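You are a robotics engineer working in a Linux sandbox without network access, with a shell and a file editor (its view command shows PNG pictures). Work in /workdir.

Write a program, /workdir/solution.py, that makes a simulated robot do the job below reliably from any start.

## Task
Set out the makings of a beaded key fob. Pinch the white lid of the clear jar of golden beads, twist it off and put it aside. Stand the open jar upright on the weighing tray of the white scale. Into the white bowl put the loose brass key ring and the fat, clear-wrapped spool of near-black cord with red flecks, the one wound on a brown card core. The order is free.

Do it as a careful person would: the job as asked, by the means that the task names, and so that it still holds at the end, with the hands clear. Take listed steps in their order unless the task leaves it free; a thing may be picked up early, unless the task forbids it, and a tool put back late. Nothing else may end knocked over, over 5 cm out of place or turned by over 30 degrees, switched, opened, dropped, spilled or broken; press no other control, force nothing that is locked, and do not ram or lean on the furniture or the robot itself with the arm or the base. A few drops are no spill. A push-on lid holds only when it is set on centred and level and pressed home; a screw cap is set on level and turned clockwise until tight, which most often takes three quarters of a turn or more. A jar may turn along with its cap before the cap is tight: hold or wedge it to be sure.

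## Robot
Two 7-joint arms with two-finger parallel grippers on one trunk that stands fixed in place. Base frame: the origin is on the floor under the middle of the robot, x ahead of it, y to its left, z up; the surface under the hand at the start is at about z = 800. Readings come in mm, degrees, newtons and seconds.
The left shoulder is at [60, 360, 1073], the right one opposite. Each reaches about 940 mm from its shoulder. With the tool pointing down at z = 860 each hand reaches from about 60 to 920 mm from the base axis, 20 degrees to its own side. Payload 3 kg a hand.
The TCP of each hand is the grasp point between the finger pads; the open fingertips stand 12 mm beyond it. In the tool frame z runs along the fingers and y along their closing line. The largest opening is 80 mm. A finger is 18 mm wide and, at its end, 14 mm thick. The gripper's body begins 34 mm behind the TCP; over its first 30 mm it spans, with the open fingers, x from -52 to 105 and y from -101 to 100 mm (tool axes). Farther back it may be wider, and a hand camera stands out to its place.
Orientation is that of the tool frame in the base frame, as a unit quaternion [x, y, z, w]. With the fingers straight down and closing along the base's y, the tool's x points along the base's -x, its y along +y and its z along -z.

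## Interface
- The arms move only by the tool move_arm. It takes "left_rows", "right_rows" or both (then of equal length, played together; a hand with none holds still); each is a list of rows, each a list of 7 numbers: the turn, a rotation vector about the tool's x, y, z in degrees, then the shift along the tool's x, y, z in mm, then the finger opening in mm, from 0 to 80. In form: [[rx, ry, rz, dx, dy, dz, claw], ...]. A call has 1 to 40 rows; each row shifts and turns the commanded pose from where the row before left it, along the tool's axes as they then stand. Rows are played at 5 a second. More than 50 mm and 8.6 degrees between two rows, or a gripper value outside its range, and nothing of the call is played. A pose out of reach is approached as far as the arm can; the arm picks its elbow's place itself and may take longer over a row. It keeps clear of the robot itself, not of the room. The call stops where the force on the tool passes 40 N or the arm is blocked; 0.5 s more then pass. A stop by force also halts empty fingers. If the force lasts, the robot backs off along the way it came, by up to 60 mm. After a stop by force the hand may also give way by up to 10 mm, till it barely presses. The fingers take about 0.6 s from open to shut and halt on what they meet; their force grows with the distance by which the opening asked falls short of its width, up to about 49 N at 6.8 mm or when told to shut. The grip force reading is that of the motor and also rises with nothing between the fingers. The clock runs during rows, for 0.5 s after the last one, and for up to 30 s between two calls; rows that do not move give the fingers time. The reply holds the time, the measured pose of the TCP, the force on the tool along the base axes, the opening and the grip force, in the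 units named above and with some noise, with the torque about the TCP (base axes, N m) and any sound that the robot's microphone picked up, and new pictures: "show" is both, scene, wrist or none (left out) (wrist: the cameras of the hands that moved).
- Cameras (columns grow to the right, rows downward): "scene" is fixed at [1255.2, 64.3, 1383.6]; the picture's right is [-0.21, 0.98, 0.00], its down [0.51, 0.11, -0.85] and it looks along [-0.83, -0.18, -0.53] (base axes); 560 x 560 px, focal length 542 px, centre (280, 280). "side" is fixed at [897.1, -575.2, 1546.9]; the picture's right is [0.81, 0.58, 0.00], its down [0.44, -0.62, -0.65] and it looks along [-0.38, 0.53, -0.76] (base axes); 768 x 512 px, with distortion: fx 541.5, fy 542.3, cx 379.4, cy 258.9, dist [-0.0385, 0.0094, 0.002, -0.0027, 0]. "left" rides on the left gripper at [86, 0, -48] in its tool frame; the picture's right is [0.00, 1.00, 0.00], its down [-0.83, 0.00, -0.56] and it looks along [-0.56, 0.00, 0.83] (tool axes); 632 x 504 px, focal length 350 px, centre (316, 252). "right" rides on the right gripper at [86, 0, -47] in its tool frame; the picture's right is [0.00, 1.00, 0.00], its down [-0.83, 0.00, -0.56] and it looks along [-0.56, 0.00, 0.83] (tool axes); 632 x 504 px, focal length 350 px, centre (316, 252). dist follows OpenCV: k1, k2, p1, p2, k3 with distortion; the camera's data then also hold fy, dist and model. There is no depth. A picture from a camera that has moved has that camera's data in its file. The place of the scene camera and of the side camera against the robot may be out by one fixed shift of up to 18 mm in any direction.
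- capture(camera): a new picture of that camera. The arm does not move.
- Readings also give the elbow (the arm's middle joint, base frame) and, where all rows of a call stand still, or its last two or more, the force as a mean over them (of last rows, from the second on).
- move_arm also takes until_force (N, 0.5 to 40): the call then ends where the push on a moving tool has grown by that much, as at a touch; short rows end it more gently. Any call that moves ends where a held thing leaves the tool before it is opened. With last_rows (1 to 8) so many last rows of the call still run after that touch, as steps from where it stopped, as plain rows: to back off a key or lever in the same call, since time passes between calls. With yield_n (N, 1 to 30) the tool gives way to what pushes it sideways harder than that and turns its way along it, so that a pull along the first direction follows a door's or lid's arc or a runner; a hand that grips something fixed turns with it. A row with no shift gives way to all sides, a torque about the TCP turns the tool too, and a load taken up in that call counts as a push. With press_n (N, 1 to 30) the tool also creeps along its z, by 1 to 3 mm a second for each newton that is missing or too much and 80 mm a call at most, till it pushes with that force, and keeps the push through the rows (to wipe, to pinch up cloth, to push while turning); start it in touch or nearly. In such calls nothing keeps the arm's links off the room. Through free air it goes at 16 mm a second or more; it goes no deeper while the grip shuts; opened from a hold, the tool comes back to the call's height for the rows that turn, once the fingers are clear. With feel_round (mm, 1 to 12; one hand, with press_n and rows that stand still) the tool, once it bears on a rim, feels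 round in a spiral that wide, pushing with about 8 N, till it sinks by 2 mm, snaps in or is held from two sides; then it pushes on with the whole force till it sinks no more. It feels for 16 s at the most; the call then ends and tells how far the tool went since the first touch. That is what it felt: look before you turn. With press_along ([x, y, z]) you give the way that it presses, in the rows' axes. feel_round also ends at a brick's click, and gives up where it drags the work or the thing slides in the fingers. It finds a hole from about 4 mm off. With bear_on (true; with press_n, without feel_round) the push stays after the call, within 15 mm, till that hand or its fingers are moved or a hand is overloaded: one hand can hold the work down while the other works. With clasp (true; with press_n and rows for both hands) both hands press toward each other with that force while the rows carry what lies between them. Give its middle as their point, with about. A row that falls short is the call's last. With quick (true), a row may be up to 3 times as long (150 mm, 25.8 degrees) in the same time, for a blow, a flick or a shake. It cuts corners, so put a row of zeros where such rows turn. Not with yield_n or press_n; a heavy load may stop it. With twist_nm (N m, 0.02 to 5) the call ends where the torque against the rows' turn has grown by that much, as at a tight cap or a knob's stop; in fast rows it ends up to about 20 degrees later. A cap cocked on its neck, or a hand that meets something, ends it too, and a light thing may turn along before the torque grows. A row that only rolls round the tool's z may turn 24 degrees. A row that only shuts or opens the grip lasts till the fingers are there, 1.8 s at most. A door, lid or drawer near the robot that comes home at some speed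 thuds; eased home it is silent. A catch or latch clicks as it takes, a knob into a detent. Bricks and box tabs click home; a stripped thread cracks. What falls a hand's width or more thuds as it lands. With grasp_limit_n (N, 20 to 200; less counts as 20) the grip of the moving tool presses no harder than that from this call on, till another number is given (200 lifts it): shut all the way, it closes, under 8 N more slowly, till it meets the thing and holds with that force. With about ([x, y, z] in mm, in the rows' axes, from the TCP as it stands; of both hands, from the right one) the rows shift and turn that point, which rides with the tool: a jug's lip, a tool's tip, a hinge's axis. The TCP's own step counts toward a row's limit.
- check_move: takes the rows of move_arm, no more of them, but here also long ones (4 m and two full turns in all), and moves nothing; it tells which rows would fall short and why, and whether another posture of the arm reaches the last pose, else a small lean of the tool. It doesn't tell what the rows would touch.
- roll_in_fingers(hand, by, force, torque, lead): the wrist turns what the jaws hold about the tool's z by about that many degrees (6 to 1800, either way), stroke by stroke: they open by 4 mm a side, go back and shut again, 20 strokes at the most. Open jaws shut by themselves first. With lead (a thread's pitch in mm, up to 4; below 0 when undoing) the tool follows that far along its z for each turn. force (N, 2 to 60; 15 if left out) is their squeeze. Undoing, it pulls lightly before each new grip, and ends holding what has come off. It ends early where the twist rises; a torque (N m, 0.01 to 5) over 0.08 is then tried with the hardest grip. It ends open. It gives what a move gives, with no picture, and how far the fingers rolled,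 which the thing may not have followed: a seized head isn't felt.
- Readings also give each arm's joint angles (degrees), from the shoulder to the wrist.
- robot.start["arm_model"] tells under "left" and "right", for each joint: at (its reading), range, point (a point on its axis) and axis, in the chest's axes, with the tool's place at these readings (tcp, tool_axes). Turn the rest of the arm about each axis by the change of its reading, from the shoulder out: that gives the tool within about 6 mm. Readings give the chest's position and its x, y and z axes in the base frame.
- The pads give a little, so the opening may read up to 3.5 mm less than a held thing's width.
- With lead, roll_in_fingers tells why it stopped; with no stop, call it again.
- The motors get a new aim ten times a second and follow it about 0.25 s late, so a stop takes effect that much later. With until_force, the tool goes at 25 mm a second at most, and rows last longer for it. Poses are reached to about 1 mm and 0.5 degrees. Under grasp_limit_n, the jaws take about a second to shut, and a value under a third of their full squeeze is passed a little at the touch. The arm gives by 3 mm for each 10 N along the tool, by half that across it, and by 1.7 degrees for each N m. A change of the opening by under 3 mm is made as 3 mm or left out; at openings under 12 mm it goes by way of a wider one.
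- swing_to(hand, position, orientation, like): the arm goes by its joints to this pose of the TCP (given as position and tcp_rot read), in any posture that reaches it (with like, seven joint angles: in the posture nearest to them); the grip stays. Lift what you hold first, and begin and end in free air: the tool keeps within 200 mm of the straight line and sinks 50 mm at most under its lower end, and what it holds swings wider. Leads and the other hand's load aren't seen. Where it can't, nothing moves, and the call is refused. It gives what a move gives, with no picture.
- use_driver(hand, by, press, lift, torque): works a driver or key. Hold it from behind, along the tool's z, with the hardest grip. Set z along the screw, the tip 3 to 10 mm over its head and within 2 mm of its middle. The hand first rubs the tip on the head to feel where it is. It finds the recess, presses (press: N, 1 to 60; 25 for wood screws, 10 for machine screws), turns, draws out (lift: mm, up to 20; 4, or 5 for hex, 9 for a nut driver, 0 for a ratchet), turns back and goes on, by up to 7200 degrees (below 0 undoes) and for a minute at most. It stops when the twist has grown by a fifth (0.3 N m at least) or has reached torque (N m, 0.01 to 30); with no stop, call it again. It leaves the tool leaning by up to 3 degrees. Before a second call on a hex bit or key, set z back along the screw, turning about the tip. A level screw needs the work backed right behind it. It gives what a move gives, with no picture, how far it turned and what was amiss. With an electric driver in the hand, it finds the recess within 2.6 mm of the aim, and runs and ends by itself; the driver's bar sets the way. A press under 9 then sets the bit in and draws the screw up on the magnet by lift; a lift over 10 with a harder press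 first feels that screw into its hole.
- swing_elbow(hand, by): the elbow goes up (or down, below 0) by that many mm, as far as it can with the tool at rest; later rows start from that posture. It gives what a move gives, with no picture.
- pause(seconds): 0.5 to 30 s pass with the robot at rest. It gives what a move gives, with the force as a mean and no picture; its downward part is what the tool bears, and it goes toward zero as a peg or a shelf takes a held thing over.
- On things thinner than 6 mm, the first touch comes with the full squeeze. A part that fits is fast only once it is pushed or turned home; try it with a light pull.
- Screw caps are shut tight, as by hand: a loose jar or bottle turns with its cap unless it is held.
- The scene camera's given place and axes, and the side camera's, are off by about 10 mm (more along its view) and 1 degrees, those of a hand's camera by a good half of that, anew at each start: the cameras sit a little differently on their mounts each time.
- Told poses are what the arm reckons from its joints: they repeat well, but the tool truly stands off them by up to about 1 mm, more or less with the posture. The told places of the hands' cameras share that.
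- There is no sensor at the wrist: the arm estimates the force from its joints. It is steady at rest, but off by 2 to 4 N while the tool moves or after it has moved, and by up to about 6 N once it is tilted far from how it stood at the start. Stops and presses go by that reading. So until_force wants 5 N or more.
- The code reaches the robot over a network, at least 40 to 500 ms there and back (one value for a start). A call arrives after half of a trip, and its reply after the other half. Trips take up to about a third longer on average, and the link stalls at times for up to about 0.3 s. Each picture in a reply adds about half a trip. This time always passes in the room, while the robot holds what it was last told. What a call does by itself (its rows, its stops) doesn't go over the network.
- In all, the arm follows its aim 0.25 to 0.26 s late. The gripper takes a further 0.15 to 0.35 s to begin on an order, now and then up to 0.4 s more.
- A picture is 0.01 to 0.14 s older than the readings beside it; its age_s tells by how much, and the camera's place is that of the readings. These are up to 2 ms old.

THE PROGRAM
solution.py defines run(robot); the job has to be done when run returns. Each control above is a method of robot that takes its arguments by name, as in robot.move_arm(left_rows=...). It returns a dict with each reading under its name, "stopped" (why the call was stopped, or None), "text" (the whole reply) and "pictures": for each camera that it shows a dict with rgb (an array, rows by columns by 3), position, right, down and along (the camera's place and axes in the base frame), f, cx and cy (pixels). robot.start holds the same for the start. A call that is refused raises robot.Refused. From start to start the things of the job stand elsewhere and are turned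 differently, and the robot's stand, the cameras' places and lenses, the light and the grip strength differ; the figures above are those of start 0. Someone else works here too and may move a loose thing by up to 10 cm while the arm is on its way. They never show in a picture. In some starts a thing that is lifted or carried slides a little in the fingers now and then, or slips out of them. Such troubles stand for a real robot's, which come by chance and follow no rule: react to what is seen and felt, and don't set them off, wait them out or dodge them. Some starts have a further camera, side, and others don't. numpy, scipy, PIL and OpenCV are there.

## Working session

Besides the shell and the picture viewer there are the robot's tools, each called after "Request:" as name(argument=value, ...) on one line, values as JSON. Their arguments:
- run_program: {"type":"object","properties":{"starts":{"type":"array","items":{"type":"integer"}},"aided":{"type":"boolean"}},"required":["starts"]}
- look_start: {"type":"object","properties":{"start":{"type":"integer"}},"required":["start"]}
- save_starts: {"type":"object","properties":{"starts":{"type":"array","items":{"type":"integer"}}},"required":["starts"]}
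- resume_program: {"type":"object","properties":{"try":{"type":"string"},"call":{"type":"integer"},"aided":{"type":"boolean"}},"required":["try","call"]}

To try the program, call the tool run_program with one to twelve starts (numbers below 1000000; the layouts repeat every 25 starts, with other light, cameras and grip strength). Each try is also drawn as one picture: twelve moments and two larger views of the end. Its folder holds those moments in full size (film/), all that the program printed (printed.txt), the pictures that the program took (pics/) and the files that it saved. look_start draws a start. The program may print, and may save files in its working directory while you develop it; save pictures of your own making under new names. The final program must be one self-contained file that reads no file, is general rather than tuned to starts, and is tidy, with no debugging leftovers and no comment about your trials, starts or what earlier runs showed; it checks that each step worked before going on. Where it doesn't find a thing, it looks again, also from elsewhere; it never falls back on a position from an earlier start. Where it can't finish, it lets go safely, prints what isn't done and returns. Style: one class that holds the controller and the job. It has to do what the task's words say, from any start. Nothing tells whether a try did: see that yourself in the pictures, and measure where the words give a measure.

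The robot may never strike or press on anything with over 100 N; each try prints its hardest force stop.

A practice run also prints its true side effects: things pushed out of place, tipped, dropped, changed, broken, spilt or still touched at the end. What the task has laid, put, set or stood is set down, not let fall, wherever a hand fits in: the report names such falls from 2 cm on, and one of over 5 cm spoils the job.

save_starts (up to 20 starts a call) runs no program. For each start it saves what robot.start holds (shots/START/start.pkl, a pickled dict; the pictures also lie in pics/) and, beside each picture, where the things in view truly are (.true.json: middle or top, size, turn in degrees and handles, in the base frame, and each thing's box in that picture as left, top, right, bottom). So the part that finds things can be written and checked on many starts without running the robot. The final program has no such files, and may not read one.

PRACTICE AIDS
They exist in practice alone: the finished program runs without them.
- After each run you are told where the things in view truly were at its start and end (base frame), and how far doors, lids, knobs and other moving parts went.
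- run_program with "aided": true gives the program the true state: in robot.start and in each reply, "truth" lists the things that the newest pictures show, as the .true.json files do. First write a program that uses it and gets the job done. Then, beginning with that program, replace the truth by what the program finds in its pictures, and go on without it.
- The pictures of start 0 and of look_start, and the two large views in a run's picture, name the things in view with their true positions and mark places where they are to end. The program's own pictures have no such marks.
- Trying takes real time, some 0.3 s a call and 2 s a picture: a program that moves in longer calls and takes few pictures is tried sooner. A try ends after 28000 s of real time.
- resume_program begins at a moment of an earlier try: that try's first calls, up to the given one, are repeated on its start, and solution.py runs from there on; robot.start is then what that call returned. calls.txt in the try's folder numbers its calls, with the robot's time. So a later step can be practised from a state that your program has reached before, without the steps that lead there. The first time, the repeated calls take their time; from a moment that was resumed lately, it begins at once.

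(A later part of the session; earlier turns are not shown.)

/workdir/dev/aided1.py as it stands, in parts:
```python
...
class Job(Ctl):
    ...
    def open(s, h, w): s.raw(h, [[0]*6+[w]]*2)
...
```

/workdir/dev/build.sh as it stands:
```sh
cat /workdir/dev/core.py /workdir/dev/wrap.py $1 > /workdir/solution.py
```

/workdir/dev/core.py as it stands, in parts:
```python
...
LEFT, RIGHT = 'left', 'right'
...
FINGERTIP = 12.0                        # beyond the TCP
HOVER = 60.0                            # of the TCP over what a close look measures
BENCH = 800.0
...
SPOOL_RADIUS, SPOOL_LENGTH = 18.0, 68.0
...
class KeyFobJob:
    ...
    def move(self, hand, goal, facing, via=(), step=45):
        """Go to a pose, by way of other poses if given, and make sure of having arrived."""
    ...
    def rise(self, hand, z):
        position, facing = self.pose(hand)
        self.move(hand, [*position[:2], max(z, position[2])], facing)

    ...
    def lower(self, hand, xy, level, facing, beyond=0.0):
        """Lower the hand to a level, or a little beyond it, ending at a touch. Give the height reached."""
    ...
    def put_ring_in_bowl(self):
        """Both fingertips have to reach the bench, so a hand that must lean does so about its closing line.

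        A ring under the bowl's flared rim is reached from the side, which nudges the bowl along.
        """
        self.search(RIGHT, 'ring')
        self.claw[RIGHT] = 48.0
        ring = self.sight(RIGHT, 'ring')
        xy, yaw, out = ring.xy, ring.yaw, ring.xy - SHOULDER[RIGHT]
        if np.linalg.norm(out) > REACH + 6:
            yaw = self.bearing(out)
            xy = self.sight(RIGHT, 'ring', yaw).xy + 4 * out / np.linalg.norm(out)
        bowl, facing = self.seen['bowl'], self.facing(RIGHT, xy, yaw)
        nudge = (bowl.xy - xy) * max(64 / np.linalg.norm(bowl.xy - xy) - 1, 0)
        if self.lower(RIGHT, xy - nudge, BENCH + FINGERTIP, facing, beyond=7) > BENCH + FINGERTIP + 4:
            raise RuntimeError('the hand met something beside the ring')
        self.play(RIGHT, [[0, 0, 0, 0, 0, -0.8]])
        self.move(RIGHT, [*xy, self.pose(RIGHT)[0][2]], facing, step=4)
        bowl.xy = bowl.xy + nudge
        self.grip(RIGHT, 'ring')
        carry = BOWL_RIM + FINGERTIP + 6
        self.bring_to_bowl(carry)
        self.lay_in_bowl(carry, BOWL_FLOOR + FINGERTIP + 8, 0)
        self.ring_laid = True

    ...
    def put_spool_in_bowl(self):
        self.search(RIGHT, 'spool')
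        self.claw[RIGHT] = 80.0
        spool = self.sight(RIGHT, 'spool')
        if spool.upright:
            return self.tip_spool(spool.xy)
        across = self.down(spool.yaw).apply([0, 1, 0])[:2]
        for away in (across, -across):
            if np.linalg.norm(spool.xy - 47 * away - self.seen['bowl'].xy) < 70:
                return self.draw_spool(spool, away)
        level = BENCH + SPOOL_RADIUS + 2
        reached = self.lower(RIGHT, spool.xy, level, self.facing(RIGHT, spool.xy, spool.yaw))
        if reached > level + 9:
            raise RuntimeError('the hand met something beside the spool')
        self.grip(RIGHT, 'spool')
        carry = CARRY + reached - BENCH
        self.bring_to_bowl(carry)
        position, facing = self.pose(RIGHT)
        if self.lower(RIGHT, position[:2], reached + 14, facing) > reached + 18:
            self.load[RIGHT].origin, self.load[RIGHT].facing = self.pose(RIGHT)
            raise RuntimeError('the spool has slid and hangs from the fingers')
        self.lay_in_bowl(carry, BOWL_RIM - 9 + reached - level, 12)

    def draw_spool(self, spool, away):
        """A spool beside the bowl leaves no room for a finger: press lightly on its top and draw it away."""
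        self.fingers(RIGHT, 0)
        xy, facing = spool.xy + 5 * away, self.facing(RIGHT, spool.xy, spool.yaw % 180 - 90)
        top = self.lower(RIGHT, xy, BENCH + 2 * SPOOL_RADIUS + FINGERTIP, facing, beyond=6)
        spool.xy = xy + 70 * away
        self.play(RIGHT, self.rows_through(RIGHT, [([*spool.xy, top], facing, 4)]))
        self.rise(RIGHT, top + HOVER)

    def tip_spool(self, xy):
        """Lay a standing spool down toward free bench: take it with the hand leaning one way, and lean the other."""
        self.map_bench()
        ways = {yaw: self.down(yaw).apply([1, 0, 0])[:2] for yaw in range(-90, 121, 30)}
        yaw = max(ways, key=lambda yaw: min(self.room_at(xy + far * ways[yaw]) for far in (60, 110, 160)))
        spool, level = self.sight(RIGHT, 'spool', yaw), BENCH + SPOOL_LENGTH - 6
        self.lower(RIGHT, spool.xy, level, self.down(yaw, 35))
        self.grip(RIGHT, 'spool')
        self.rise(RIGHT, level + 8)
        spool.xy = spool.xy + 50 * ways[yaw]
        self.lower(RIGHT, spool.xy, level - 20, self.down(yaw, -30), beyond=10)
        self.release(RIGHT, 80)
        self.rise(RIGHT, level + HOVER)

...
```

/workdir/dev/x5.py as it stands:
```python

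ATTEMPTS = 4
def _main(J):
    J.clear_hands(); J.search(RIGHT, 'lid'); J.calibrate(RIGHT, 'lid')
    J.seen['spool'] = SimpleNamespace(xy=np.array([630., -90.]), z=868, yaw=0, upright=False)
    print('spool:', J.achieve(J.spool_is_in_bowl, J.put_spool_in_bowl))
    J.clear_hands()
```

Request:
resume_program(try="045_start179", call=109)

```text
start 179: the program ran to its end; ended at 340 s after 66 calls; force stops 0; side effects: none; picture: runs/046_start179/film.png
truly, at the start (base frame, mm): bead jar middle [604.0, -166.0, 846.0], turned 13.0 degrees; wrapped red and teal spool middle [661.0, -331.0, 818.0], turned -90.0 degrees; bead bowl top [631.0, 4.0, 807.0], turned 37.0 degrees; brass key ring middle [610.0, -90.0, 802.0], turned -53.0 degrees; bench scale pan top [628.0, 190.0, 818.0], turned -90.0 degrees; bead jar lid middle [604.0, -166.0, 889.0], turned 13.0 degrees; bench scale middle [610.0, 190.0, 809.0], turned -90.0 degrees; bench scale tare button middle [524.0, 135.0, 819.0], slid to -0.0 (shut 0.0, open 2.0); bead bowl middle [631.0, 4.0, 823.0], turned 37.0 degrees; wrapped lilac spool middle [777.0, 92.0, 814.0], turned 174.0 degrees; wrapped coral spool middle [788.0, 136.0, 814.0], turned 72.0 degrees; iceland blue cord spool middle [853.0, -52.0, 922.0], turned -90.0 degrees; sea blue cord spool middle [882.0, -53.0, 956.0], turned -90.0 degrees; wrapped ivory spool middle [804.0, 244.0, 814.0], turned 46.0 degrees; prussian blue cord spool middle [853.0, -82.0, 922.0], turned -90.0 degrees; wave blue cord spool middle [882.0, -82.0, 956.0], turned -90.0 degrees
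truly, at the end (base frame, mm): bead jar middle [629.0, 178.0, 864.0], turned -62.0 degrees; wrapped red and teal spool middle [611.0, -80.0, 815.0], turned -87.0 degrees; bead bowl top [631.0, 4.0, 807.0], turned 37.0 degrees; brass key ring middle [630.0, 3.0, 809.0], turned -132.0 degrees; bench scale pan top [628.0, 190.0, 818.0], turned -90.0 degrees; bead jar lid middle [567.0, -263.0, 807.0], turned 122.0 degrees
truly, parts that move: bench scale tare button slides from 0 (shut) to 2 (open) mm: -0 at the start, -0 to -0 on the way, -0 at the end; mailing box lid turns from 0 (shut) to 115 (open) degrees: -0 at the start, -0 to -0 on the way, -0 at the end
spool: False
```

```bash
cd /workdir; ls runs/046_start179; cat runs/046_start179/log.txt | cut -c1-200; cat runs/045_start179/calls.txt | sed -n 100,112p | cut -c1-150
```

```text
calls.txt
film
film.png
log.txt
pics
printed.txt
solution.py
view_004.pkl
view_006.pkl
view_008.pkl
view_010.pkl
view_012.pkl
view_014.pkl
view_016.pkl
view_018.pkl
view_025.pkl
view_027.pkl
view_029.pkl
view_036.pkl
view_038.pkl
view_040.pkl
view_049.pkl
view_051.pkl
view_053.pkl
view_062.pkl
#1 219.9 l clear_hands.release.fingers 2 [439.9, 460.2, 1130.3] [0, 0, 0] F [0.8, -1.6, 1.7] o 80.1 0.1  J [-6, -30, -8, 139, -4, 70, -11] []
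#2 221.0 r clear_hands.release.fingers 2 [440.2, -479.5, 1130.9] [0, 0, 0] F [0.3, 0.9, -0.7] o 79.5 0.1  J [53, -55, -52, 135, -40, 87, 19] []
#3 222.8 r search.travel.move 6 [520.4, -229.8, 1131.1] [0, 0, 0] F [0.4, -0.2, -0.2] o 79.5 0.0  J [81, -28, -56, 124, -24, 73, 35] []
#4 look r
      spot ['right', 'lid'] -> {'xy': [570.27, -259.62], 'z': 815.0, 'yaw': 0.0} 
#5 225.5 r sight.travel.move 8 [570.0, -259.7, 875.0] [0, 0, 40] F [0.2, -0.5, 0.2] o 79.5 0.1  J [126, -32, -116, 131, -44, 43, 1] []
#6 look r
      spot ['right', 'lid'] -> {'xy': [566.46, -255.64], 'z': 815.0, 'yaw': 0.0} 
#7 228.9 r sight.travel.move 11 [566.2, -256.3, 874.4] [0, 0, -40] F [0.9, 0.2, 0.2] o 79.5 0.0  J [139, -22, -129, 133, -29, 37, 72] []
#8 look r
      spot ['right', 'lid'] -> {'xy': [574.48, -262.65], 'z': 815.0, 'yaw': 0.0} 
#9 231.1 r sight.travel.move 6 [566.6, -262.4, 875.4] [0, 0, 0] F [0.2, -0.9, 0.2] o 79.5 0.1  J [131, -26, -122, 132, -36, 40, 36] []
#10 look r
      spot ['right', 'lid'] -> {'xy': [566.38, -263.85], 'z': 815.0, 'yaw': 0.0} 
      calibrate ['right', 'lid'] -> None [ 5.4 -6.2]
#11 233.7 r search.travel.move 7 [519.2, -232.3, 1129.6] [0, 0, 0] F [-0.3, -0.3, -0.3] o 79.5 0.1  J [79, -28, -55, 125, -23, 73, 34] []
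#12 look r
      spot ['right', 'bowl'] -> {'xy': [628.15, 3.86], 'z': 846.0, 'yaw': 0.0} 
#13 236.6 r sight.travel.move 9 [629.0, 3.9, 906.6] [0, 0, 0] F [1.0, -0.7, 0.0] o 79.5 0.1  J [71, 43, -46, 96, 36, 57, 12] []
#14 look r
      spot ['right', 'bowl'] -> {'xy': [630.15, 2.89], 'z': 846.0, 'yaw': 0.0} 
      bowl_contents [] -> (True, False) 
#15 239.1 r search.travel.move 7 [520.3, -18.8, 1129.0] [0, 0, 0] F [-0.9, 0.4, -0.7] o 79.5 0.1  J [102, 6, -67, 107, 6, 71, 33] []
#16 look r
      spot ['right', 'spool'] -> {'xy': [618.12, -78.61], 'z': 868.0, 'yaw': -10.0, 'upright': False, 'merit': 1.8} 
#17 241.6 r sight.travel.move 6 [617.3, -79.7, 930.0] [0, 0, -10] F [0.5, 0.2, -0.6] o 79.5 0.1  J [74, 35, -54, 108, 34, 55, 15] []
#18 look r
      spot ['right', 'spool'] -> {'xy': [621.12, -79.61], 'z': 868.0, 'yaw': 0.0, 'upright': False, 'merit': 1.84} 
#19 243.8 r put_spool_in_bowl.draw_spool.fingers 2 [617.5, -79.5, 929.4] [0, 0, -10] F [0.6, 0.7, -1.3] o 0.0 33.7  J [74, 35, -54, 108, 34, 55, 15] []
#20 246.6 r draw_spool.lower.move 10 [621.4, -84.6, 929.1] [0, 0, -90] F [1.1, -0.3, -0.4] o 0.0 33.5  J [82, 44, -65, 107, 47, 61, 88] []
#21 252.0 r put_spool_in_bowl.draw_spool.lower 27 [621.3, -84.3, 849.1] [0, 0, -90] F [0.7, 0.9, 0.7] o 0.0 33.2 stopped in row 24 (right hand): the force on the tool changed by as much as was asked; 
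#22 256.3 r achieve.put_spool_in_bowl.draw_spool 18 [621.5, -155.1, 849.2] [0, 0, -90] F [-0.3, -0.3, 0.8] o 0.0 33.7  J [74, 47, -58, 113, 53, 52, 77] []
#23 257.4 r draw_spool.rise.move 2 [621.7, -154.5, 908.7] [0, 0, -90] F [-0.6, 0.9, -0.1] o 0.0 33.4  J [79, 43, -65, 113, 48, 57, 80] []
#24 261.0 r sight.travel.move 14 [629.7, 2.9, 904.9] [0, 0, 0] F [-0.2, 0.3, -0.8] o 80.1 0.1  J [70, 43, -46, 95, 36, 58, 12] []
#25 look r
      spot ['right', 'bowl'] -> {'xy': [630.2, 2.89], 'z': 846.0, 'yaw': 0.0} 
      bowl_contents [] -> (True, False) 
#26 264.0 r search.travel.move 9 [519.6, -230.0, 1130.0] [0, 0, 0] F [0.2, 0.0, -2.4] o 80.1 0.1  J [80, -28, -56, 125, -24, 73, 35] []
#27 look r
      spot ['right', 'spool'] -> {'xy': [620.12, -83.39], 'z': 868.0, 'yaw': 10.0, 'upright': False, 'merit': 1.91} 
#28 267.3 r sight.travel.move 6 [620.2, -84.5, 928.9] [0, 0, 10] F [-0.9, -0.2, 0.4] o 80.1 0.1  J [73, 35, -52, 108, 33, 54, -5] []
#29 look r
      spot ['right', 'spool'] -> {'xy': [621.12, -83.39], 'z': 868.0, 'yaw': 0.0, 'upright': False, 'merit': 1.9} 
#30 270.3 r put_spool_in_bowl.draw_spool.fingers 2 [620.2, -84.7, 928.0] [0, 0, 10] F [0.1, -0.8, 0.3] o 0.0 30.0  J [73, 35, -52, 108, 34, 54, -5] []
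#31 273.7 r draw_spool.lower.move 13 [620.5, -88.0, 927.9] [0, 0, -90] F [-0.2, 0.9, -0.2] o 0.0 30.3  J [83, 46, -67, 107, 49, 62, 86] []
#32 279.1 r put_spool_in_bowl.draw_spool.lower 27 [621.2, -87.9, 849.3] [0, 0, -90] F [-0.3, -0.6, 1.7] o 0.0 30.2 stopped in row 23 (right hand): the force on the tool changed by as much as was asked
#33 283.4 r achieve.put_spool_in_bowl.draw_spool 18 [621.3, -157.9, 848.9] [0, 0, -90] F [0.5, 2.2, -1.5] o 0.0 29.6  J [76, 49, -60, 113, 55, 53, 76] []
#34 284.6 r draw_spool.rise.move 2 [620.8, -158.7, 909.2] [0, 0, -90] F [1.1, 1.8, 0.0] o 0.0 29.9  J [80, 44, -67, 113, 50, 58, 79] []
#35 288.1 r sight.travel.move 14 [630.6, 2.6, 906.3] [0, 0, 0] F [-0.3, -0.9, -0.9] o 80.1 0.0  J [72, 44, -48, 95, 37, 58, 11] []
#36 look r
      spot ['right', 'bowl'] -> {'xy': [630.2, 2.94], 'z': 846.0, 'yaw': 0.0} 
      bowl_contents [] -> (True, False) 
#37 291.2 r search.travel.move 9 [520.1, -229.6, 1128.7] [0, 0, 0] F [-0.3, 0.5, 0.1] o 80.1 0.0  J [83, -30, -58, 125, -26, 74, 36] []
#38 look r
      spot ['right', 'spool'] -> {'xy': [620.12, -87.39], 'z': 868.0, 'yaw': 10.0, 'upright': False, 'merit': 1.89} 
#39 294.0 r sight.travel.move 6 [619.8, -89.7, 926.8] [0, 0, 10] F [0.2, 0.4, 0.0] o 80.1 0.0  J [153, -39, -120, 108, -41, 57, 41] []
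#40 look r
      spot ['right', 'spool'] -> {'xy': [620.15, -85.09], 'z': 868.0, 'yaw': 5.0, 'upright': False, 'merit': 1.87} 
#41 296.4 r put_spool_in_bowl.draw_spool.fingers 2 [619.5, -89.4, 926.9] [0, 0, 10] F [0.7, -0.2, -0.7] o 0.0 33.6  J [153, -39, -120, 108, -41, 57, 41] []
#42 299.5 r draw_spool.lower.move 12 [621.1, -91.3, 928.7] [0, 0, -75] F [-0.8, -0.2, 0.0] o 0.0 33.1  J [164, -31, -134, 109, -28, 52, 119] ['right hand out of reach, approached as far as the arm can
#43 300.4 r draw_spool.lower.move 2 [621.3, -92.6, 928.7] [0, 1, -76] F [0.1, -0.6, 0.7] o 0.0 33.5  J [163, -31, -134, 109, -27, 52, 119] ['right hand out of reach, approached as far as the arm can: 
#44 301.3 r draw_spool.lower.move 2 [621.2, -93.3, 928.8] [0, 1, -77] F [0.6, 0.5, -0.1] o 0.0 33.5  J [163, -31, -134, 110, -27, 52, 119] ['right hand out of reach, approached as far as the arm can: 
#45 302.4 r put_spool_in_bowl.draw_spool.lower 27 [620.7, -94.4, 924.5] [0, 1, -77] F [0.0, -0.2, -0.1] o 0.0 33.0  J [163, -31, -134, 110, -27, 51, 119] ['right hand out of reach, approached as far a
#46 306.5 r achieve.put_spool_in_bowl.draw_spool 17 [625.9, -159.8, 924.5] [0, 0, -85] F [-0.7, 0.9, 0.0] o 0.0 33.2  J [162, -25, -140, 115, -21, 48, 118] []
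#47 307.7 r draw_spool.rise.move 2 [625.9, -159.9, 984.8] [0, 0, -85] F [0.8, -0.4, -1.0] o 0.0 33.5  J [154, -21, -131, 113, -19, 55, 117] []
#48 310.9 r sight.travel.move 12 [630.4, 2.7, 905.8] [0, 0, 0] F [-0.1, 0.1, -0.4] o 79.8 0.0  J [164, -56, -116, 94, -54, 67, 61] []
#49 look r
      spot ['right', 'bowl'] -> {'xy': [630.24, 2.89], 'z': 846.0, 'yaw': 0.0} 
      bowl_contents [] -> (True, False) 
#50 313.8 r search.travel.move 9 [518.6, -229.0, 1129.4] [0, 0, 0] F [-0.8, 0.2, 0.7] o 79.8 0.0  J [98, -46, -64, 123, -40, 83, 48] []
#51 look r
      spot ['right', 'spool'] -> {'xy': [620.12, -87.39], 'z': 868.0, 'yaw': 10.0, 'upright': False, 'merit': 1.9} 
#52 316.3 r sight.travel.move 6 [620.4, -88.3, 928.3] [0, 0, 10] F [1.3, 0.7, 1.3] o 79.8 0.1  J [146, -50, -109, 106, -54, 65, 48] []
#53 look r
      spot ['right', 'spool'] -> {'xy': [622.12, -85.39], 'z': 868.0, 'yaw': 0.0, 'upright': False, 'merit': 1.82} 
#54 318.4 r put_spool_in_bowl.draw_spool.fingers 2 [620.7, -88.0, 927.5] [0, 0, 10] F [1.1, 0.2, -0.1] o 0.0 30.4  J [146, -50, -109, 107, -54, 65, 48] []
#55 321.5 r draw_spool.lower.move 13 [622.1, -90.7, 928.1] [0, 0, -76] F [-1.1, -0.6, 0.2] o 0.0 29.9  J [164, -31, -134, 109, -28, 52, 119] ['right hand out of reach, approached as far as the arm can
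#56 322.4 r draw_spool.lower.move 2 [621.4, -92.3, 929.4] [0, 1, -76] F [0.0, 0.0, -0.5] o 0.0 29.8  J [163, -31, -134, 109, -27, 52, 119] ['right hand out of reach, approached as far as the arm can: 
#57 323.3 r draw_spool.lower.move 2 [621.4, -93.0, 929.1] [0, 1, -76] F [-1.0, 0.6, -0.1] o 0.0 30.5  J [163, -31, -134, 110, -27, 52, 119] ['right hand out of reach, approached as far as the arm can:
#58 324.4 r put_spool_in_bowl.draw_spool.lower 27 [621.8, -95.0, 925.3] [0, 1, -77] F [-0.5, -0.5, -0.5] o 0.0 30.6  J [163, -31, -134, 110, -27, 51, 119] ['right hand out of reach, approached as far 
#59 328.5 r achieve.put_spool_in_bowl.draw_spool 17 [621.5, -156.5, 927.1] [0, 1, -87] F [-0.4, 1.4, -1.2] o 0.0 30.2  J [162, -24, -141, 116, -18, 47, 119] []
#60 329.6 r draw_spool.rise.move 2 [622.2, -157.2, 985.6] [0, 1, -87] F [0.1, 1.2, -0.4] o 0.0 30.7  J [155, -20, -132, 114, -16, 54, 118] []
#61 332.8 r sight.travel.move 12 [629.7, 3.8, 905.6] [0, 0, 0] F [0.8, -0.7, -0.6] o 80.1 0.0  J [164, -56, -116, 93, -54, 67, 61] []
#62 look r
      spot ['right', 'bowl'] -> {'xy': [630.21, 3.09], 'z': 846.0, 'yaw': 0.0} 
      bowl_contents [] -> (True, False) 
PRINT spool: False
#63 334.3 l clear_hands.release.fingers 2 [440.4, 459.8, 1130.3] [0, 0, 0] F [-0.2, -1.2, 0.3] o 80.1 0.0  J [-6, -30, -8, 139, -4, 70, -11] []
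#64 335.4 r clear_hands.release.fingers 2 [629.6, 3.9, 905.8] [0, 0, 0] F [0.5, -0.7, -0.5] o 80.1 0.1  J [164, -56, -116, 94, -54, 67, 61] []
#65 336.5 r clear_hands.rise.move 2 [629.8, 3.0, 959.5] [0, 0, 0] F [-0.7, -1.0, -0.3] o 80.1 0.0  J [162, -52, -112, 92, -50, 71, 60] []
#66 339.8 r park.travel.move 13 [440.7, -479.9, 1131.0] [0, 0, 0] F [-0.7, -0.5, -0.5] o 80.1 0.1  J [62, -65, -55, 134, -48, 95, 26] []
100 198.3 s capture
101 199.7 s move_arm
102 205.0 s move_arm
103 206.5 s move_arm
104 208.5 s move_arm
105 211.2 s move_arm
106 213.1 s move_arm
107 214.6 s move_arm
108 215.9 s move_arm
109 218.8 s move_arm
110 222.4 s move_arm
111 222.6 s capture
112 224.9 s move_arm
```

View /workdir/runs/046_start179/film.png

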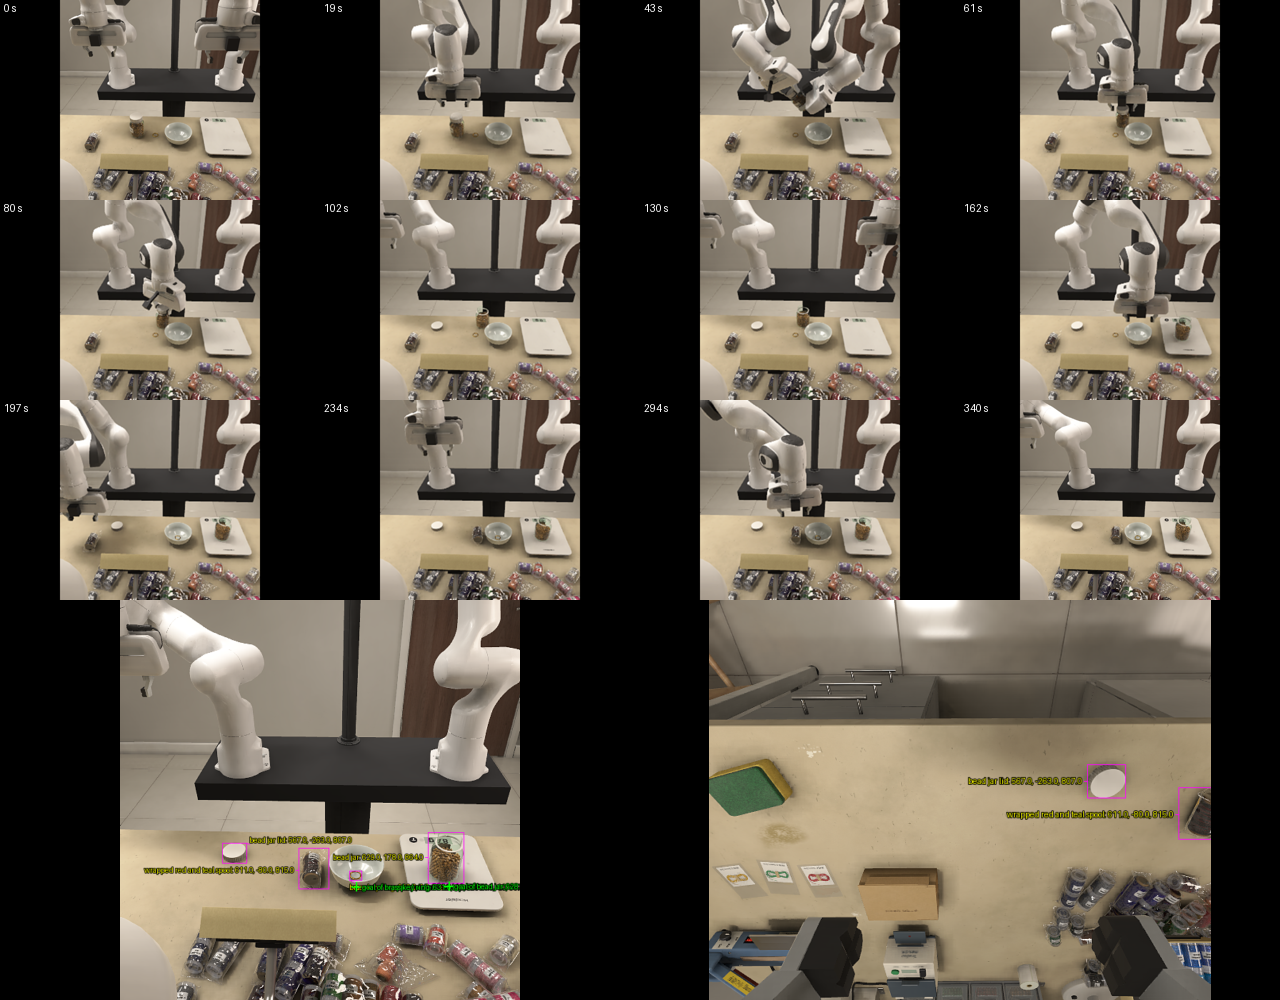

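```bash
cd /workdir; python3 - <<'E'
s=open('dev/core.py').read()
a=s.index("    def draw_spool(self, spool, away):"); b=s.index("    def tip_spool(self, xy):")
s=s[:a]+'''    def rake_spool(self, spool, away):
        """A spool beside the bowl leaves no room for a finger: ease one in over it along the rim, and draw it away."""
        xy, facing = spool.xy + 22 * away, self.facing(RIGHT, spool.xy, spool.yaw)
        nudge, over = self.nudge_of_bowl(xy - 47 * away, 66), BENCH + 2 * SPOOL_RADIUS + FINGERTIP + 3
        self.move(RIGHT, [*xy, self.lower(RIGHT, xy - nudge, over, facing)], facing, step=4)
        self.seen['bowl'].xy = self.seen['bowl'].xy + nudge
        behind = self.lower(RIGHT, xy, over - 18, facing)
        spool.xy = spool.xy + 60 * away
        self.move(RIGHT, [*(xy + 60 * away), behind], facing, step=5)
        self.rise(RIGHT, behind + HOVER)

    def nudge_of_bowl(self, xy, gap):
        """How the bowl has to give way for its middle to be at least that far from a point."""
        way = self.seen['bowl'].xy - xy
        return way * max(gap / np.linalg.norm(way) - 1, 0)

'''+s[b:]
s=s.replace('''            if np.linalg.norm(spool.xy - 47 * away - self.seen['bowl'].xy) < 70:
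                return self.draw_spool(spool, away)''','''            if self.nudge_of_bowl(spool.xy - 47 * away, 70).any():
                return self.rake_spool(spool, away)''')
s=s.replace('''        bowl, facing = self.seen['bowl'], self.facing(RIGHT, xy, yaw)
        nudge = (bowl.xy - xy) * max(64 / np.linalg.norm(bowl.xy - xy) - 1, 0)
''','''        bowl, facing, nudge = self.seen['bowl'], self.facing(RIGHT, xy, yaw), self.nudge_of_bowl(xy, 64)
''')
open('dev/core.py','w').write(s)
E
sh dev/build.sh /workdir/dev/x5.py; sed -n 110,160p runs/045_start179/calls.txt | tr '\n' ';'; cat runs/045_start179/printed.txt
```

```text
110 222.4 s move_arm;111 222.6 s capture;112 224.9 s move_arm;113 225.1 s capture;114 227.4 s move_arm;115 227.6 s capture;116 229.0 s move_arm;117 234.6 s move_arm;118 240.5 s move_arm;119 241.6 s move_arm;120 243.9 s move_arm;121 245.2 s move_arm;122 246.2 s move_arm;123 249.0 s move_arm;124 253.3 s move_arm;125 254.3 s move_arm;126 254.5 s capture;127 256.4 s move_arm;128 256.6 s capture;129 258.7 s move_arm;130 258.8 s capture;131 261.1 s move_arm;132 261.3 s capture;133 262.4 s move_arm;134 262.6 s capture;135 264.2 s move_arm;136 269.9 s move_arm;137 275.8 s move_arm;138 276.9 s move_arm;139 279.6 s move_arm;140 280.9 s move_arm;141 281.9 s move_arm;142 285.6 s move_arm;143 289.6 s move_arm;144 289.8 s capture;145 291.0 s move_arm;146 291.2 s capture;147 293.5 s move_arm;148 293.7 s capture;149 295.9 s move_arm;150 296.1 s capture;151 297.5 s move_arm;152 302.7 s move_arm;153 304.1 s move_arm;154 310.0 s move_arm;155 311.1 s move_arm;156 313.4 s move_arm;157 314.9 s move_arm;158 315.8 s move_arm;159 318.6 s move_arm;160 322.1 s move_arm;Trouble: the open jar slipped out of the fingers.
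Trouble: the spool slipped out of the fingers.
Trouble: the fingers closed to 41 mm, which is not the spool.
Trouble: the fingers closed to 42 mm, which is not the spool.
Trouble: the fingers closed to 43 mm, which is not the spool.
Trouble: the fingers closed to 41 mm, which is not the spool.
Trouble: the fingers closed to 41 mm, which is not the spool.
Trouble: the fingers closed to 41 mm, which is not the spool.
Trouble: the fingers closed to 45 mm, which is not the spool.
Done: the lid twisted off and put aside
Done: the open jar on the scale
Done: the key ring in the bowl
Not done: the spool in the bowl
```

Request:
resume_program(try="045_start179", call=109)

```text
start 179: the program ran to its end; ended at 363 s after 87 calls; force stops 0; side effects: none; picture: runs/047_start179/film.png
truly, at the start (base frame, mm): bead jar middle [604.0, -166.0, 846.0], turned 13.0 degrees; wrapped red and teal spool middle [661.0, -331.0, 818.0], turned -90.0 degrees; bead bowl top [631.0, 4.0, 807.0], turned 37.0 degrees; brass key ring middle [610.0, -90.0, 802.0], turned -53.0 degrees; bench scale pan top [628.0, 190.0, 818.0], turned -90.0 degrees; bead jar lid middle [604.0, -166.0, 889.0], turned 13.0 degrees; bench scale middle [610.0, 190.0, 809.0], turned -90.0 degrees; bench scale tare button middle [524.0, 135.0, 819.0], slid to -0.0 (shut 0.0, open 2.0); bead bowl middle [631.0, 4.0, 823.0], turned 37.0 degrees; wrapped lilac spool middle [777.0, 92.0, 814.0], turned 174.0 degrees; wrapped coral spool middle [788.0, 136.0, 814.0], turned 72.0 degrees; iceland blue cord spool middle [853.0, -52.0, 922.0], turned -90.0 degrees; sea blue cord spool middle [882.0, -53.0, 956.0], turned -90.0 degrees; wrapped ivory spool middle [804.0, 244.0,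 814.0], turned 46.0 degrees; prussian blue cord spool middle [853.0, -82.0, 922.0], turned -90.0 degrees; wave blue cord spool middle [882.0, -82.0, 956.0], turned -90.0 degrees
truly, at the end (base frame, mm): bead jar middle [629.0, 178.0, 864.0], turned -62.0 degrees; wrapped red and teal spool middle [619.0, 23.0, 845.0], turned 36.0 degrees; bead bowl top [629.0, 17.0, 807.0], turned 38.0 degrees; brass key ring middle [623.0, 21.0, 809.0], turned -130.0 degrees; bench scale pan top [628.0, 190.0, 818.0], turned -90.0 degrees; order card middle [570.0, 620.0, 800.0], turned -94.0 degrees; bead jar lid middle [569.0, -264.0, 807.0], turned 123.0 degrees
truly, parts that move: bench scale tare button slides from 0 (shut) to 2 (open) mm: -0 at the start, -0 to -0 on the way, -0 at the end
Trouble: the spool slipped out of the fingers.
Trouble: the spool slipped out of the fingers.
spool: True
```

```bash
cd /workdir; cat runs/047_start179/log.txt | sed -n 18,200p | sed 's/ J \[.*//' | cut -c1-190
```

```text
      spot ['right', 'bowl'] -> {'xy': [628.04, 3.86], 'z': 846.0, 'yaw': 0.0} 
#13 236.7 r sight.travel.move 9 [627.8, 3.7, 906.5] [0, 0, 0] F [0.0, -0.3, -0.1] o 79.5 0.1 
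#14 look r
      spot ['right', 'bowl'] -> {'xy': [630.05, 2.86], 'z': 846.0, 'yaw': 0.0} 
      bowl_contents [] -> (True, False) 
#15 239.2 r search.travel.move 7 [520.1, -19.3, 1129.0] [0, 0, 0] F [-0.7, 0.5, -0.9] o 79.5 0.1 
#16 look r
      spot ['right', 'spool'] -> {'xy': [618.12, -78.61], 'z': 868.0, 'yaw': -10.0, 'upright': False, 'merit': 1.82} 
#17 241.6 r sight.travel.move 6 [618.2, -78.9, 928.2] [0, 0, -10] F [0.7, 0.4, -0.4] o 79.5 0.0 
#18 look r
      spot ['right', 'spool'] -> {'xy': [621.12, -79.61], 'z': 868.0, 'yaw': 0.0, 'upright': False, 'merit': 1.83} 
#19 243.2 r rake_spool.lower.move 2 [619.8, -108.9, 928.2] [0, 0, 0] F [0.0, 1.0, -0.6] o 79.5 0.0 
#20 247.2 r put_spool_in_bowl.rake_spool.lower 17 [619.9, -108.7, 851.4] [0, 0, 0] F [-0.8, 0.4, -0.3] o 79.5 0.1 
#21 248.3 r put_spool_in_bowl.rake_spool.move 2 [621.3, -101.9, 852.1] [0, 0, 0] F [-0.6, -0.2, -1.3] o 79.5 0.0 
#22 250.2 r put_spool_in_bowl.rake_spool.lower 6 [620.5, -101.6, 833.2] [0, 0, 0] F [-0.2, -0.1, 0.9] o 79.5 0.0 
#23 253.6 r put_spool_in_bowl.rake_spool.move 13 [621.8, -161.7, 832.4] [0, 0, 0] F [-0.3, 1.1, 0.8] o 79.5 0.0 
#24 254.6 r rake_spool.rise.move 2 [620.9, -161.3, 893.8] [0, 0, 0] F [-0.2, -0.9, -0.1] o 79.5 0.0 
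#25 256.6 r sight.travel.move 6 [630.5, 10.8, 905.6] [0, 0, 0] F [0.7, -0.1, 0.1] o 79.5 0.1 
#26 look r
      spot ['right', 'bowl'] -> {'xy': [629.25, 15.51], 'z': 846.0, 'yaw': 0.0} 
      bowl_contents [] -> (True, False) 
#27 259.6 r search.travel.move 9 [520.8, -230.8, 1129.6] [0, 0, 0] F [0.4, 0.1, 1.7] o 79.5 0.0 
#28 look r
      spot ['right', 'spool'] -> {'xy': [620.0, -142.0], 'z': 868.0, 'yaw': 0.0, 'upright': False, 'merit': 2.11} 
#29 262.1 r sight.travel.move 6 [620.1, -143.4, 927.4] [0, 0, 0] F [-0.3, -0.6, -0.8] o 79.5 0.1 
#30 look r
      spot ['right', 'spool'] -> {'xy': [620.03, -142.7], 'z': 868.0, 'yaw': 5.0, 'upright': False, 'merit': 2.11} 
#31 263.5 r put_spool_in_bowl.lower.move 1 [619.4, -141.8, 927.7] [0, 0, 5] F [-0.8, 0.1, 1.3] o 79.5 0.0 
#32 268.8 r achieve.put_spool_in_bowl.lower 23 [619.5, -141.9, 819.7] [0, 0, 5] F [-0.3, 0.5, 0.5] o 79.5 0.0 
#33 270.8 r put_spool_in_bowl.grip.fingers 2 [621.1, -141.6, 826.7] [1, 0, 5] F [0.2, -1.2, 13.7] o 35.7 42.5 
#34 272.1 r bring_to_bowl.rise.move 3 [620.2, -142.0, 870.7] [0, 0, 5] F [-0.9, -0.6, -0.9] o 37.2 0.0 
#35 272.7 r bring_to_bowl.rise.move 1 [619.9, -142.6, 872.9] [0, 0, 5] F [-1.0, 0.2, -1.4] o 0.0 29.4 stopped in row 1 (right hand): the held thing left the tool; the commanded pose is now t
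PRINT Trouble: the spool slipped out of the fingers.
#36 273.8 l clear_hands.release.fingers 2 [440.3, 459.9, 1130.3] [0, 0, 0] F [0.4, -1.0, 0.8] o 80.1 0.0 
#37 275.3 r clear_hands.release.fingers 2 [620.1, -142.2, 872.7] [0, 0, 5] F [0.1, -0.8, -1.8] o 20.1 0.1 
#38 276.4 r clear_hands.rise.move 2 [620.1, -141.9, 960.0] [0, 0, 5] F [1.6, 0.8, 0.5] o 20.1 0.0 
#39 279.1 r park.travel.move 10 [440.3, -480.9, 1131.3] [0, 0, 0] F [-0.2, 0.3, 0.3] o 80.1 0.1 
#40 282.7 r sight.travel.move 14 [628.2, 16.9, 905.2] [0, 0, 20] F [0.4, 0.4, 0.5] o 80.1 0.1 
#41 look r
      spot ['right', 'bowl'] -> {'xy': [629.32, 15.3], 'z': 846.0, 'yaw': 0.0} 
      bowl_contents [] -> (True, False) 
#42 285.8 r search.travel.move 9 [519.6, -231.0, 1129.9] [0, 0, 0] F [0.4, -0.5, -0.1] o 80.1 0.0 
#43 look r
      spot ['right', 'spool'] -> {'xy': [621.07, -168.0], 'z': 868.0, 'yaw': -30.0, 'upright': False, 'merit': 2.11} 
#44 288.2 r sight.travel.move 6 [621.0, -168.5, 928.0] [0, 0, -10] F [-0.9, -0.5, -0.5] o 80.1 0.1 
#45 look r
      spot ['right', 'spool'] -> {'xy': [623.14, -168.0], 'z': 868.0, 'yaw': -30.0, 'upright': False, 'merit': 2.1} 
#46 290.0 r put_spool_in_bowl.lower.move 3 [623.2, -167.4, 928.0] [0, 0, -30] F [-0.3, -2.0, 0.4] o 80.1 0.1 
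#47 295.6 r achieve.put_spool_in_bowl.lower 24 [624.4, -166.3, 825.0] [0, 0, -30] F [1.7, -0.8, 2.0] o 80.1 0.0 stopped in row 24 (right hand): the force on the tool changed by as much as wa
#48 297.0 r achieve.put_spool_in_bowl.lower 3 [622.4, -168.5, 824.8] [0, 0, -30] F [0.5, 1.1, 1.0] o 80.1 0.0 stopped in row 3 (right hand): the force on the tool changed by as much as was a
#49 298.9 r put_spool_in_bowl.grip.fingers 2 [622.2, -168.5, 825.0] [0, 0, -30] F [-0.2, 0.6, 0.4] o 35.7 43.2 
#50 300.3 r bring_to_bowl.rise.move 3 [622.5, -168.8, 882.9] [0, 0, -30] F [0.5, -0.8, 0.5] o 0.0 33.1 stopped in row 3 (right hand): the held thing left the tool; the commanded pose is now 
PRINT Trouble: the spool slipped out of the fingers.
#51 301.4 l clear_hands.release.fingers 2 [440.2, 459.9, 1130.3] [0, 0, 0] F [0.0, -0.8, -0.6] o 80.1 0.0 
#52 302.9 r clear_hands.release.fingers 2 [622.6, -168.8, 882.7] [0, 0, -30] F [0.6, -0.9, 0.2] o 20.1 0.0 
#53 304.0 r clear_hands.rise.move 2 [622.6, -169.0, 959.7] [0, 0, -30] F [0.0, 0.5, -1.0] o 20.1 0.0 
#54 306.6 r park.travel.move 9 [439.1, -479.5, 1130.9] [0, 0, 0] F [0.4, 0.1, 0.1] o 80.1 0.1 
#55 310.2 r sight.travel.move 14 [627.7, 14.8, 903.1] [0, 0, -20] F [0.9, 0.8, -0.4] o 80.1 0.1 
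#56 311.1 r sight.travel.move 1 [630.3, 15.3, 906.4] [0, 0, -20] F [-0.2, 1.1, -0.8] o 80.1 0.2 
#57 look r
      spot ['right', 'bowl'] -> {'xy': [629.28, 15.31], 'z': 846.0, 'yaw': 0.0} 
      bowl_contents [] -> (True, False) 
#58 314.1 r search.travel.move 9 [517.2, -230.3, 1128.7] [0, 0, 0] F [-1.6, 0.0, -0.4] o 80.1 0.1 
#59 315.0 r search.travel.move 1 [520.6, -229.9, 1130.1] [0, 0, 0] F [-0.3, 0.1, 0.5] o 80.1 0.1 
#60 look r
      spot ['right', 'spool'] -> {'xy': [593.07, -210.0], 'z': 868.0, 'yaw': -30.0, 'upright': False, 'merit': 1.93} 
#61 317.5 r sight.travel.move 7 [594.2, -210.0, 928.2] [0, 0, -50] F [-1.6, 0.2, 0.4] o 80.1 0.0 
#62 look r
      spot ['right', 'spool'] -> {'xy': [599.52, -209.41], 'z': 868.0, 'yaw': -35.0, 'upright': False, 'merit': 1.77} 
#63 319.1 r put_spool_in_bowl.lower.move 2 [599.3, -209.5, 928.4] [0, 0, -35] F [0.8, 1.0, -0.5] o 80.1 0.0 
#64 324.3 r achieve.put_spool_in_bowl.lower 24 [599.3, -209.1, 827.8] [0, 0, -35] F [0.6, 0.3, 0.0] o 80.1 0.0 stopped in row 23 (right hand): the force on the tool changed by as much as was
#65 325.6 r achieve.put_spool_in_bowl.lower 3 [599.3, -209.2, 827.3] [0, 0, -35] F [0.1, 0.4, 1.2] o 80.1 0.1 stopped in row 3 (right hand): the force on the tool changed by as much as was a
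#66 327.4 r put_spool_in_bowl.grip.fingers 2 [599.3, -209.3, 827.4] [0, 0, -35] F [0.0, 0.4, 1.4] o 35.7 42.6 
#67 328.6 r bring_to_bowl.rise.move 3 [599.4, -209.8, 884.4] [0, 0, -35] F [-1.0, 0.8, -0.6] o 35.7 43.1 
#68 330.6 r bring_to_bowl.travel.move 6 [612.7, -103.4, 886.5] [0, 0, 0] F [0.8, -1.0, -0.3] o 35.7 42.8 
#69 333.7 r achieve.put_spool_in_bowl.lower 11 [613.0, -103.1, 841.3] [0, 0, 0] F [-0.4, 0.7, 0.0] o 35.7 43.3 
#70 334.8 r lay_in_bowl.rise.move 2 [613.1, -103.1, 885.1] [0, 0, 0] F [-0.8, 0.3, -0.7] o 35.7 42.7 
#71 337.1 r put_spool_in_bowl.lay_in_bowl.move 8 [629.3, 15.0, 885.2] [0, 0, 0] F [0.5, 0.2, -1.2] o 35.4 42.7 
#72 look r
      spot ['right', 'bowl'] -> {'xy': [629.24, 15.46], 'z': 846.0, 'yaw': 0.0} 
#73 339.5 r put_spool_in_bowl.lay_in_bowl.lower 24 [629.0, 15.3, 863.3] [0, 0, 0] F [0.8, -0.2, 0.4] o 35.4 42.9 stopped in row 7 (right hand): the force on the tool changed by as much as wa
#74 340.7 r put_spool_in_bowl.lay_in_bowl.lower 20 [629.5, 15.5, 863.5] [0, 0, 0] F [-0.6, 0.4, 1.4] o 35.4 43.2 stopped in row 2 (right hand): the force on the tool changed by as much as wa
#75 341.6 r put_spool_in_bowl.lay_in_bowl.move 1 [629.2, 15.1, 884.4] [0, 0, 0] F [-0.7, 0.3, -0.6] o 35.4 43.1 
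#76 344.6 r put_spool_in_bowl.lay_in_bowl.move 11 [629.3, 14.9, 886.4] [0, 0, -60] F [-1.0, 1.0, 0.2] o 35.4 43.0 
#77 346.5 r lay_in_bowl.lower.move 6 [629.0, 15.7, 887.2] [0, 30, -60] F [0.8, -0.3, -0.2] o 35.4 42.7 
#78 349.4 r put_spool_in_bowl.lay_in_bowl.lower 24 [629.6, 14.2, 850.3] [0, 30, -60] F [0.9, 0.6, 0.5] o 35.4 43.0 stopped in row 11 (right hand): the force on the tool changed by as much as
#79 351.0 r put_spool_in_bowl.lay_in_bowl.lower 17 [629.5, 15.5, 850.3] [0, 30, -60] F [0.6, 0.4, 1.6] o 35.4 43.2 stopped in row 5 (right hand): the force on the tool changed by as much as 
#80 352.3 r lay_in_bowl.release.fingers 2 [629.5, 16.5, 850.6] [0, 30, -60] F [0.4, 1.1, 0.1] o 44.4 0.1 
#81 353.4 r lay_in_bowl.rise.move 2 [628.2, 16.0, 905.2] [0, 30, -60] F [0.3, -0.6, -0.2] o 44.4 0.0 
#82 355.5 r sight.travel.move 7 [629.9, 15.3, 906.7] [0, 0, -20] F [-1.0, 0.1, -0.9] o 79.5 0.0 
#83 look r
      spot ['right', 'bowl'] -> {'xy': [628.12, 15.52], 'z': 846.0, 'yaw': 0.0} 
      bowl_contents [] -> (True, True) 
PRINT spool: True
#84 357.0 l clear_hands.release.fingers 2 [440.1, 459.9, 1130.3] [0, 0, 0] F [1.3, -1.6, -0.4] o 80.1 0.0 
#85 358.0 r clear_hands.release.fingers 2 [630.0, 15.5, 906.3] [0, 0, -20] F [-1.1, 0.2, -0.8] o 79.5 0.1 
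#86 359.3 r clear_hands.rise.move 2 [630.2, 15.2, 960.5] [0, 0, -20] F [-0.3, 0.3, 1.3] o 79.5 0.0 
#87 362.6 r park.travel.move 13 [441.1, -480.3, 1128.4] [0, 0, 0] F [-0.4, 0.0, 0.0] o 79.5 0.1 
```

Request:
resume_program(try="045_start179", call=124)

```text
start 179: the program ran to its end; ended at 346 s after 59 calls; force stops 0; side effects: none; picture: runs/048_start179/film.png
truly, at the start (base frame, mm): bead jar middle [604.0, -166.0, 846.0], turned 13.0 degrees; wrapped red and teal spool middle [661.0, -331.0, 818.0], turned -90.0 degrees; bead bowl top [631.0, 4.0, 807.0], turned 37.0 degrees; brass key ring middle [610.0, -90.0, 802.0], turned -53.0 degrees; bench scale pan top [628.0, 190.0, 818.0], turned -90.0 degrees; bead jar lid middle [604.0, -166.0, 889.0], turned 13.0 degrees; bench scale middle [610.0, 190.0, 809.0], turned -90.0 degrees; bench scale tare button middle [524.0, 135.0, 819.0], slid to -0.0 (shut 0.0, open 2.0); bead bowl middle [631.0, 4.0, 823.0], turned 37.0 degrees; wrapped lilac spool middle [777.0, 92.0, 814.0], turned 174.0 degrees; wrapped coral spool middle [788.0, 136.0, 814.0], turned 72.0 degrees; iceland blue cord spool middle [853.0, -52.0, 922.0], turned -90.0 degrees; sea blue cord spool middle [882.0, -53.0, 956.0], turned -90.0 degrees; wrapped ivory spool middle [804.0, 244.0, 814.0], turned 46.0 degrees; prussian blue cord spool middle [853.0, -82.0, 922.0], turned -90.0 degrees; wave blue cord spool middle [882.0, -82.0, 956.0], turned -90.0 degrees
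truly, at the end (base frame, mm): bead jar middle [629.0, 178.0, 864.0], turned -62.0 degrees; wrapped red and teal spool middle [618.0, 26.0, 833.0], turned -149.0 degrees; bead bowl top [624.0, 11.0, 807.0], turned 44.0 degrees; brass key ring middle [616.0, -2.0, 809.0], turned -124.0 degrees; bench scale pan top [628.0, 190.0, 818.0], turned -90.0 degrees; order card middle [570.0, 620.0, 800.0], turned -94.0 degrees; bead jar lid middle [567.0, -263.0, 807.0], turned 122.0 degrees
truly, parts that move: bench scale tare button slides from 0 (shut) to 2 (open) mm: -0 at the start, -0 to -0 on the way, -0 at the end
spool: True
```

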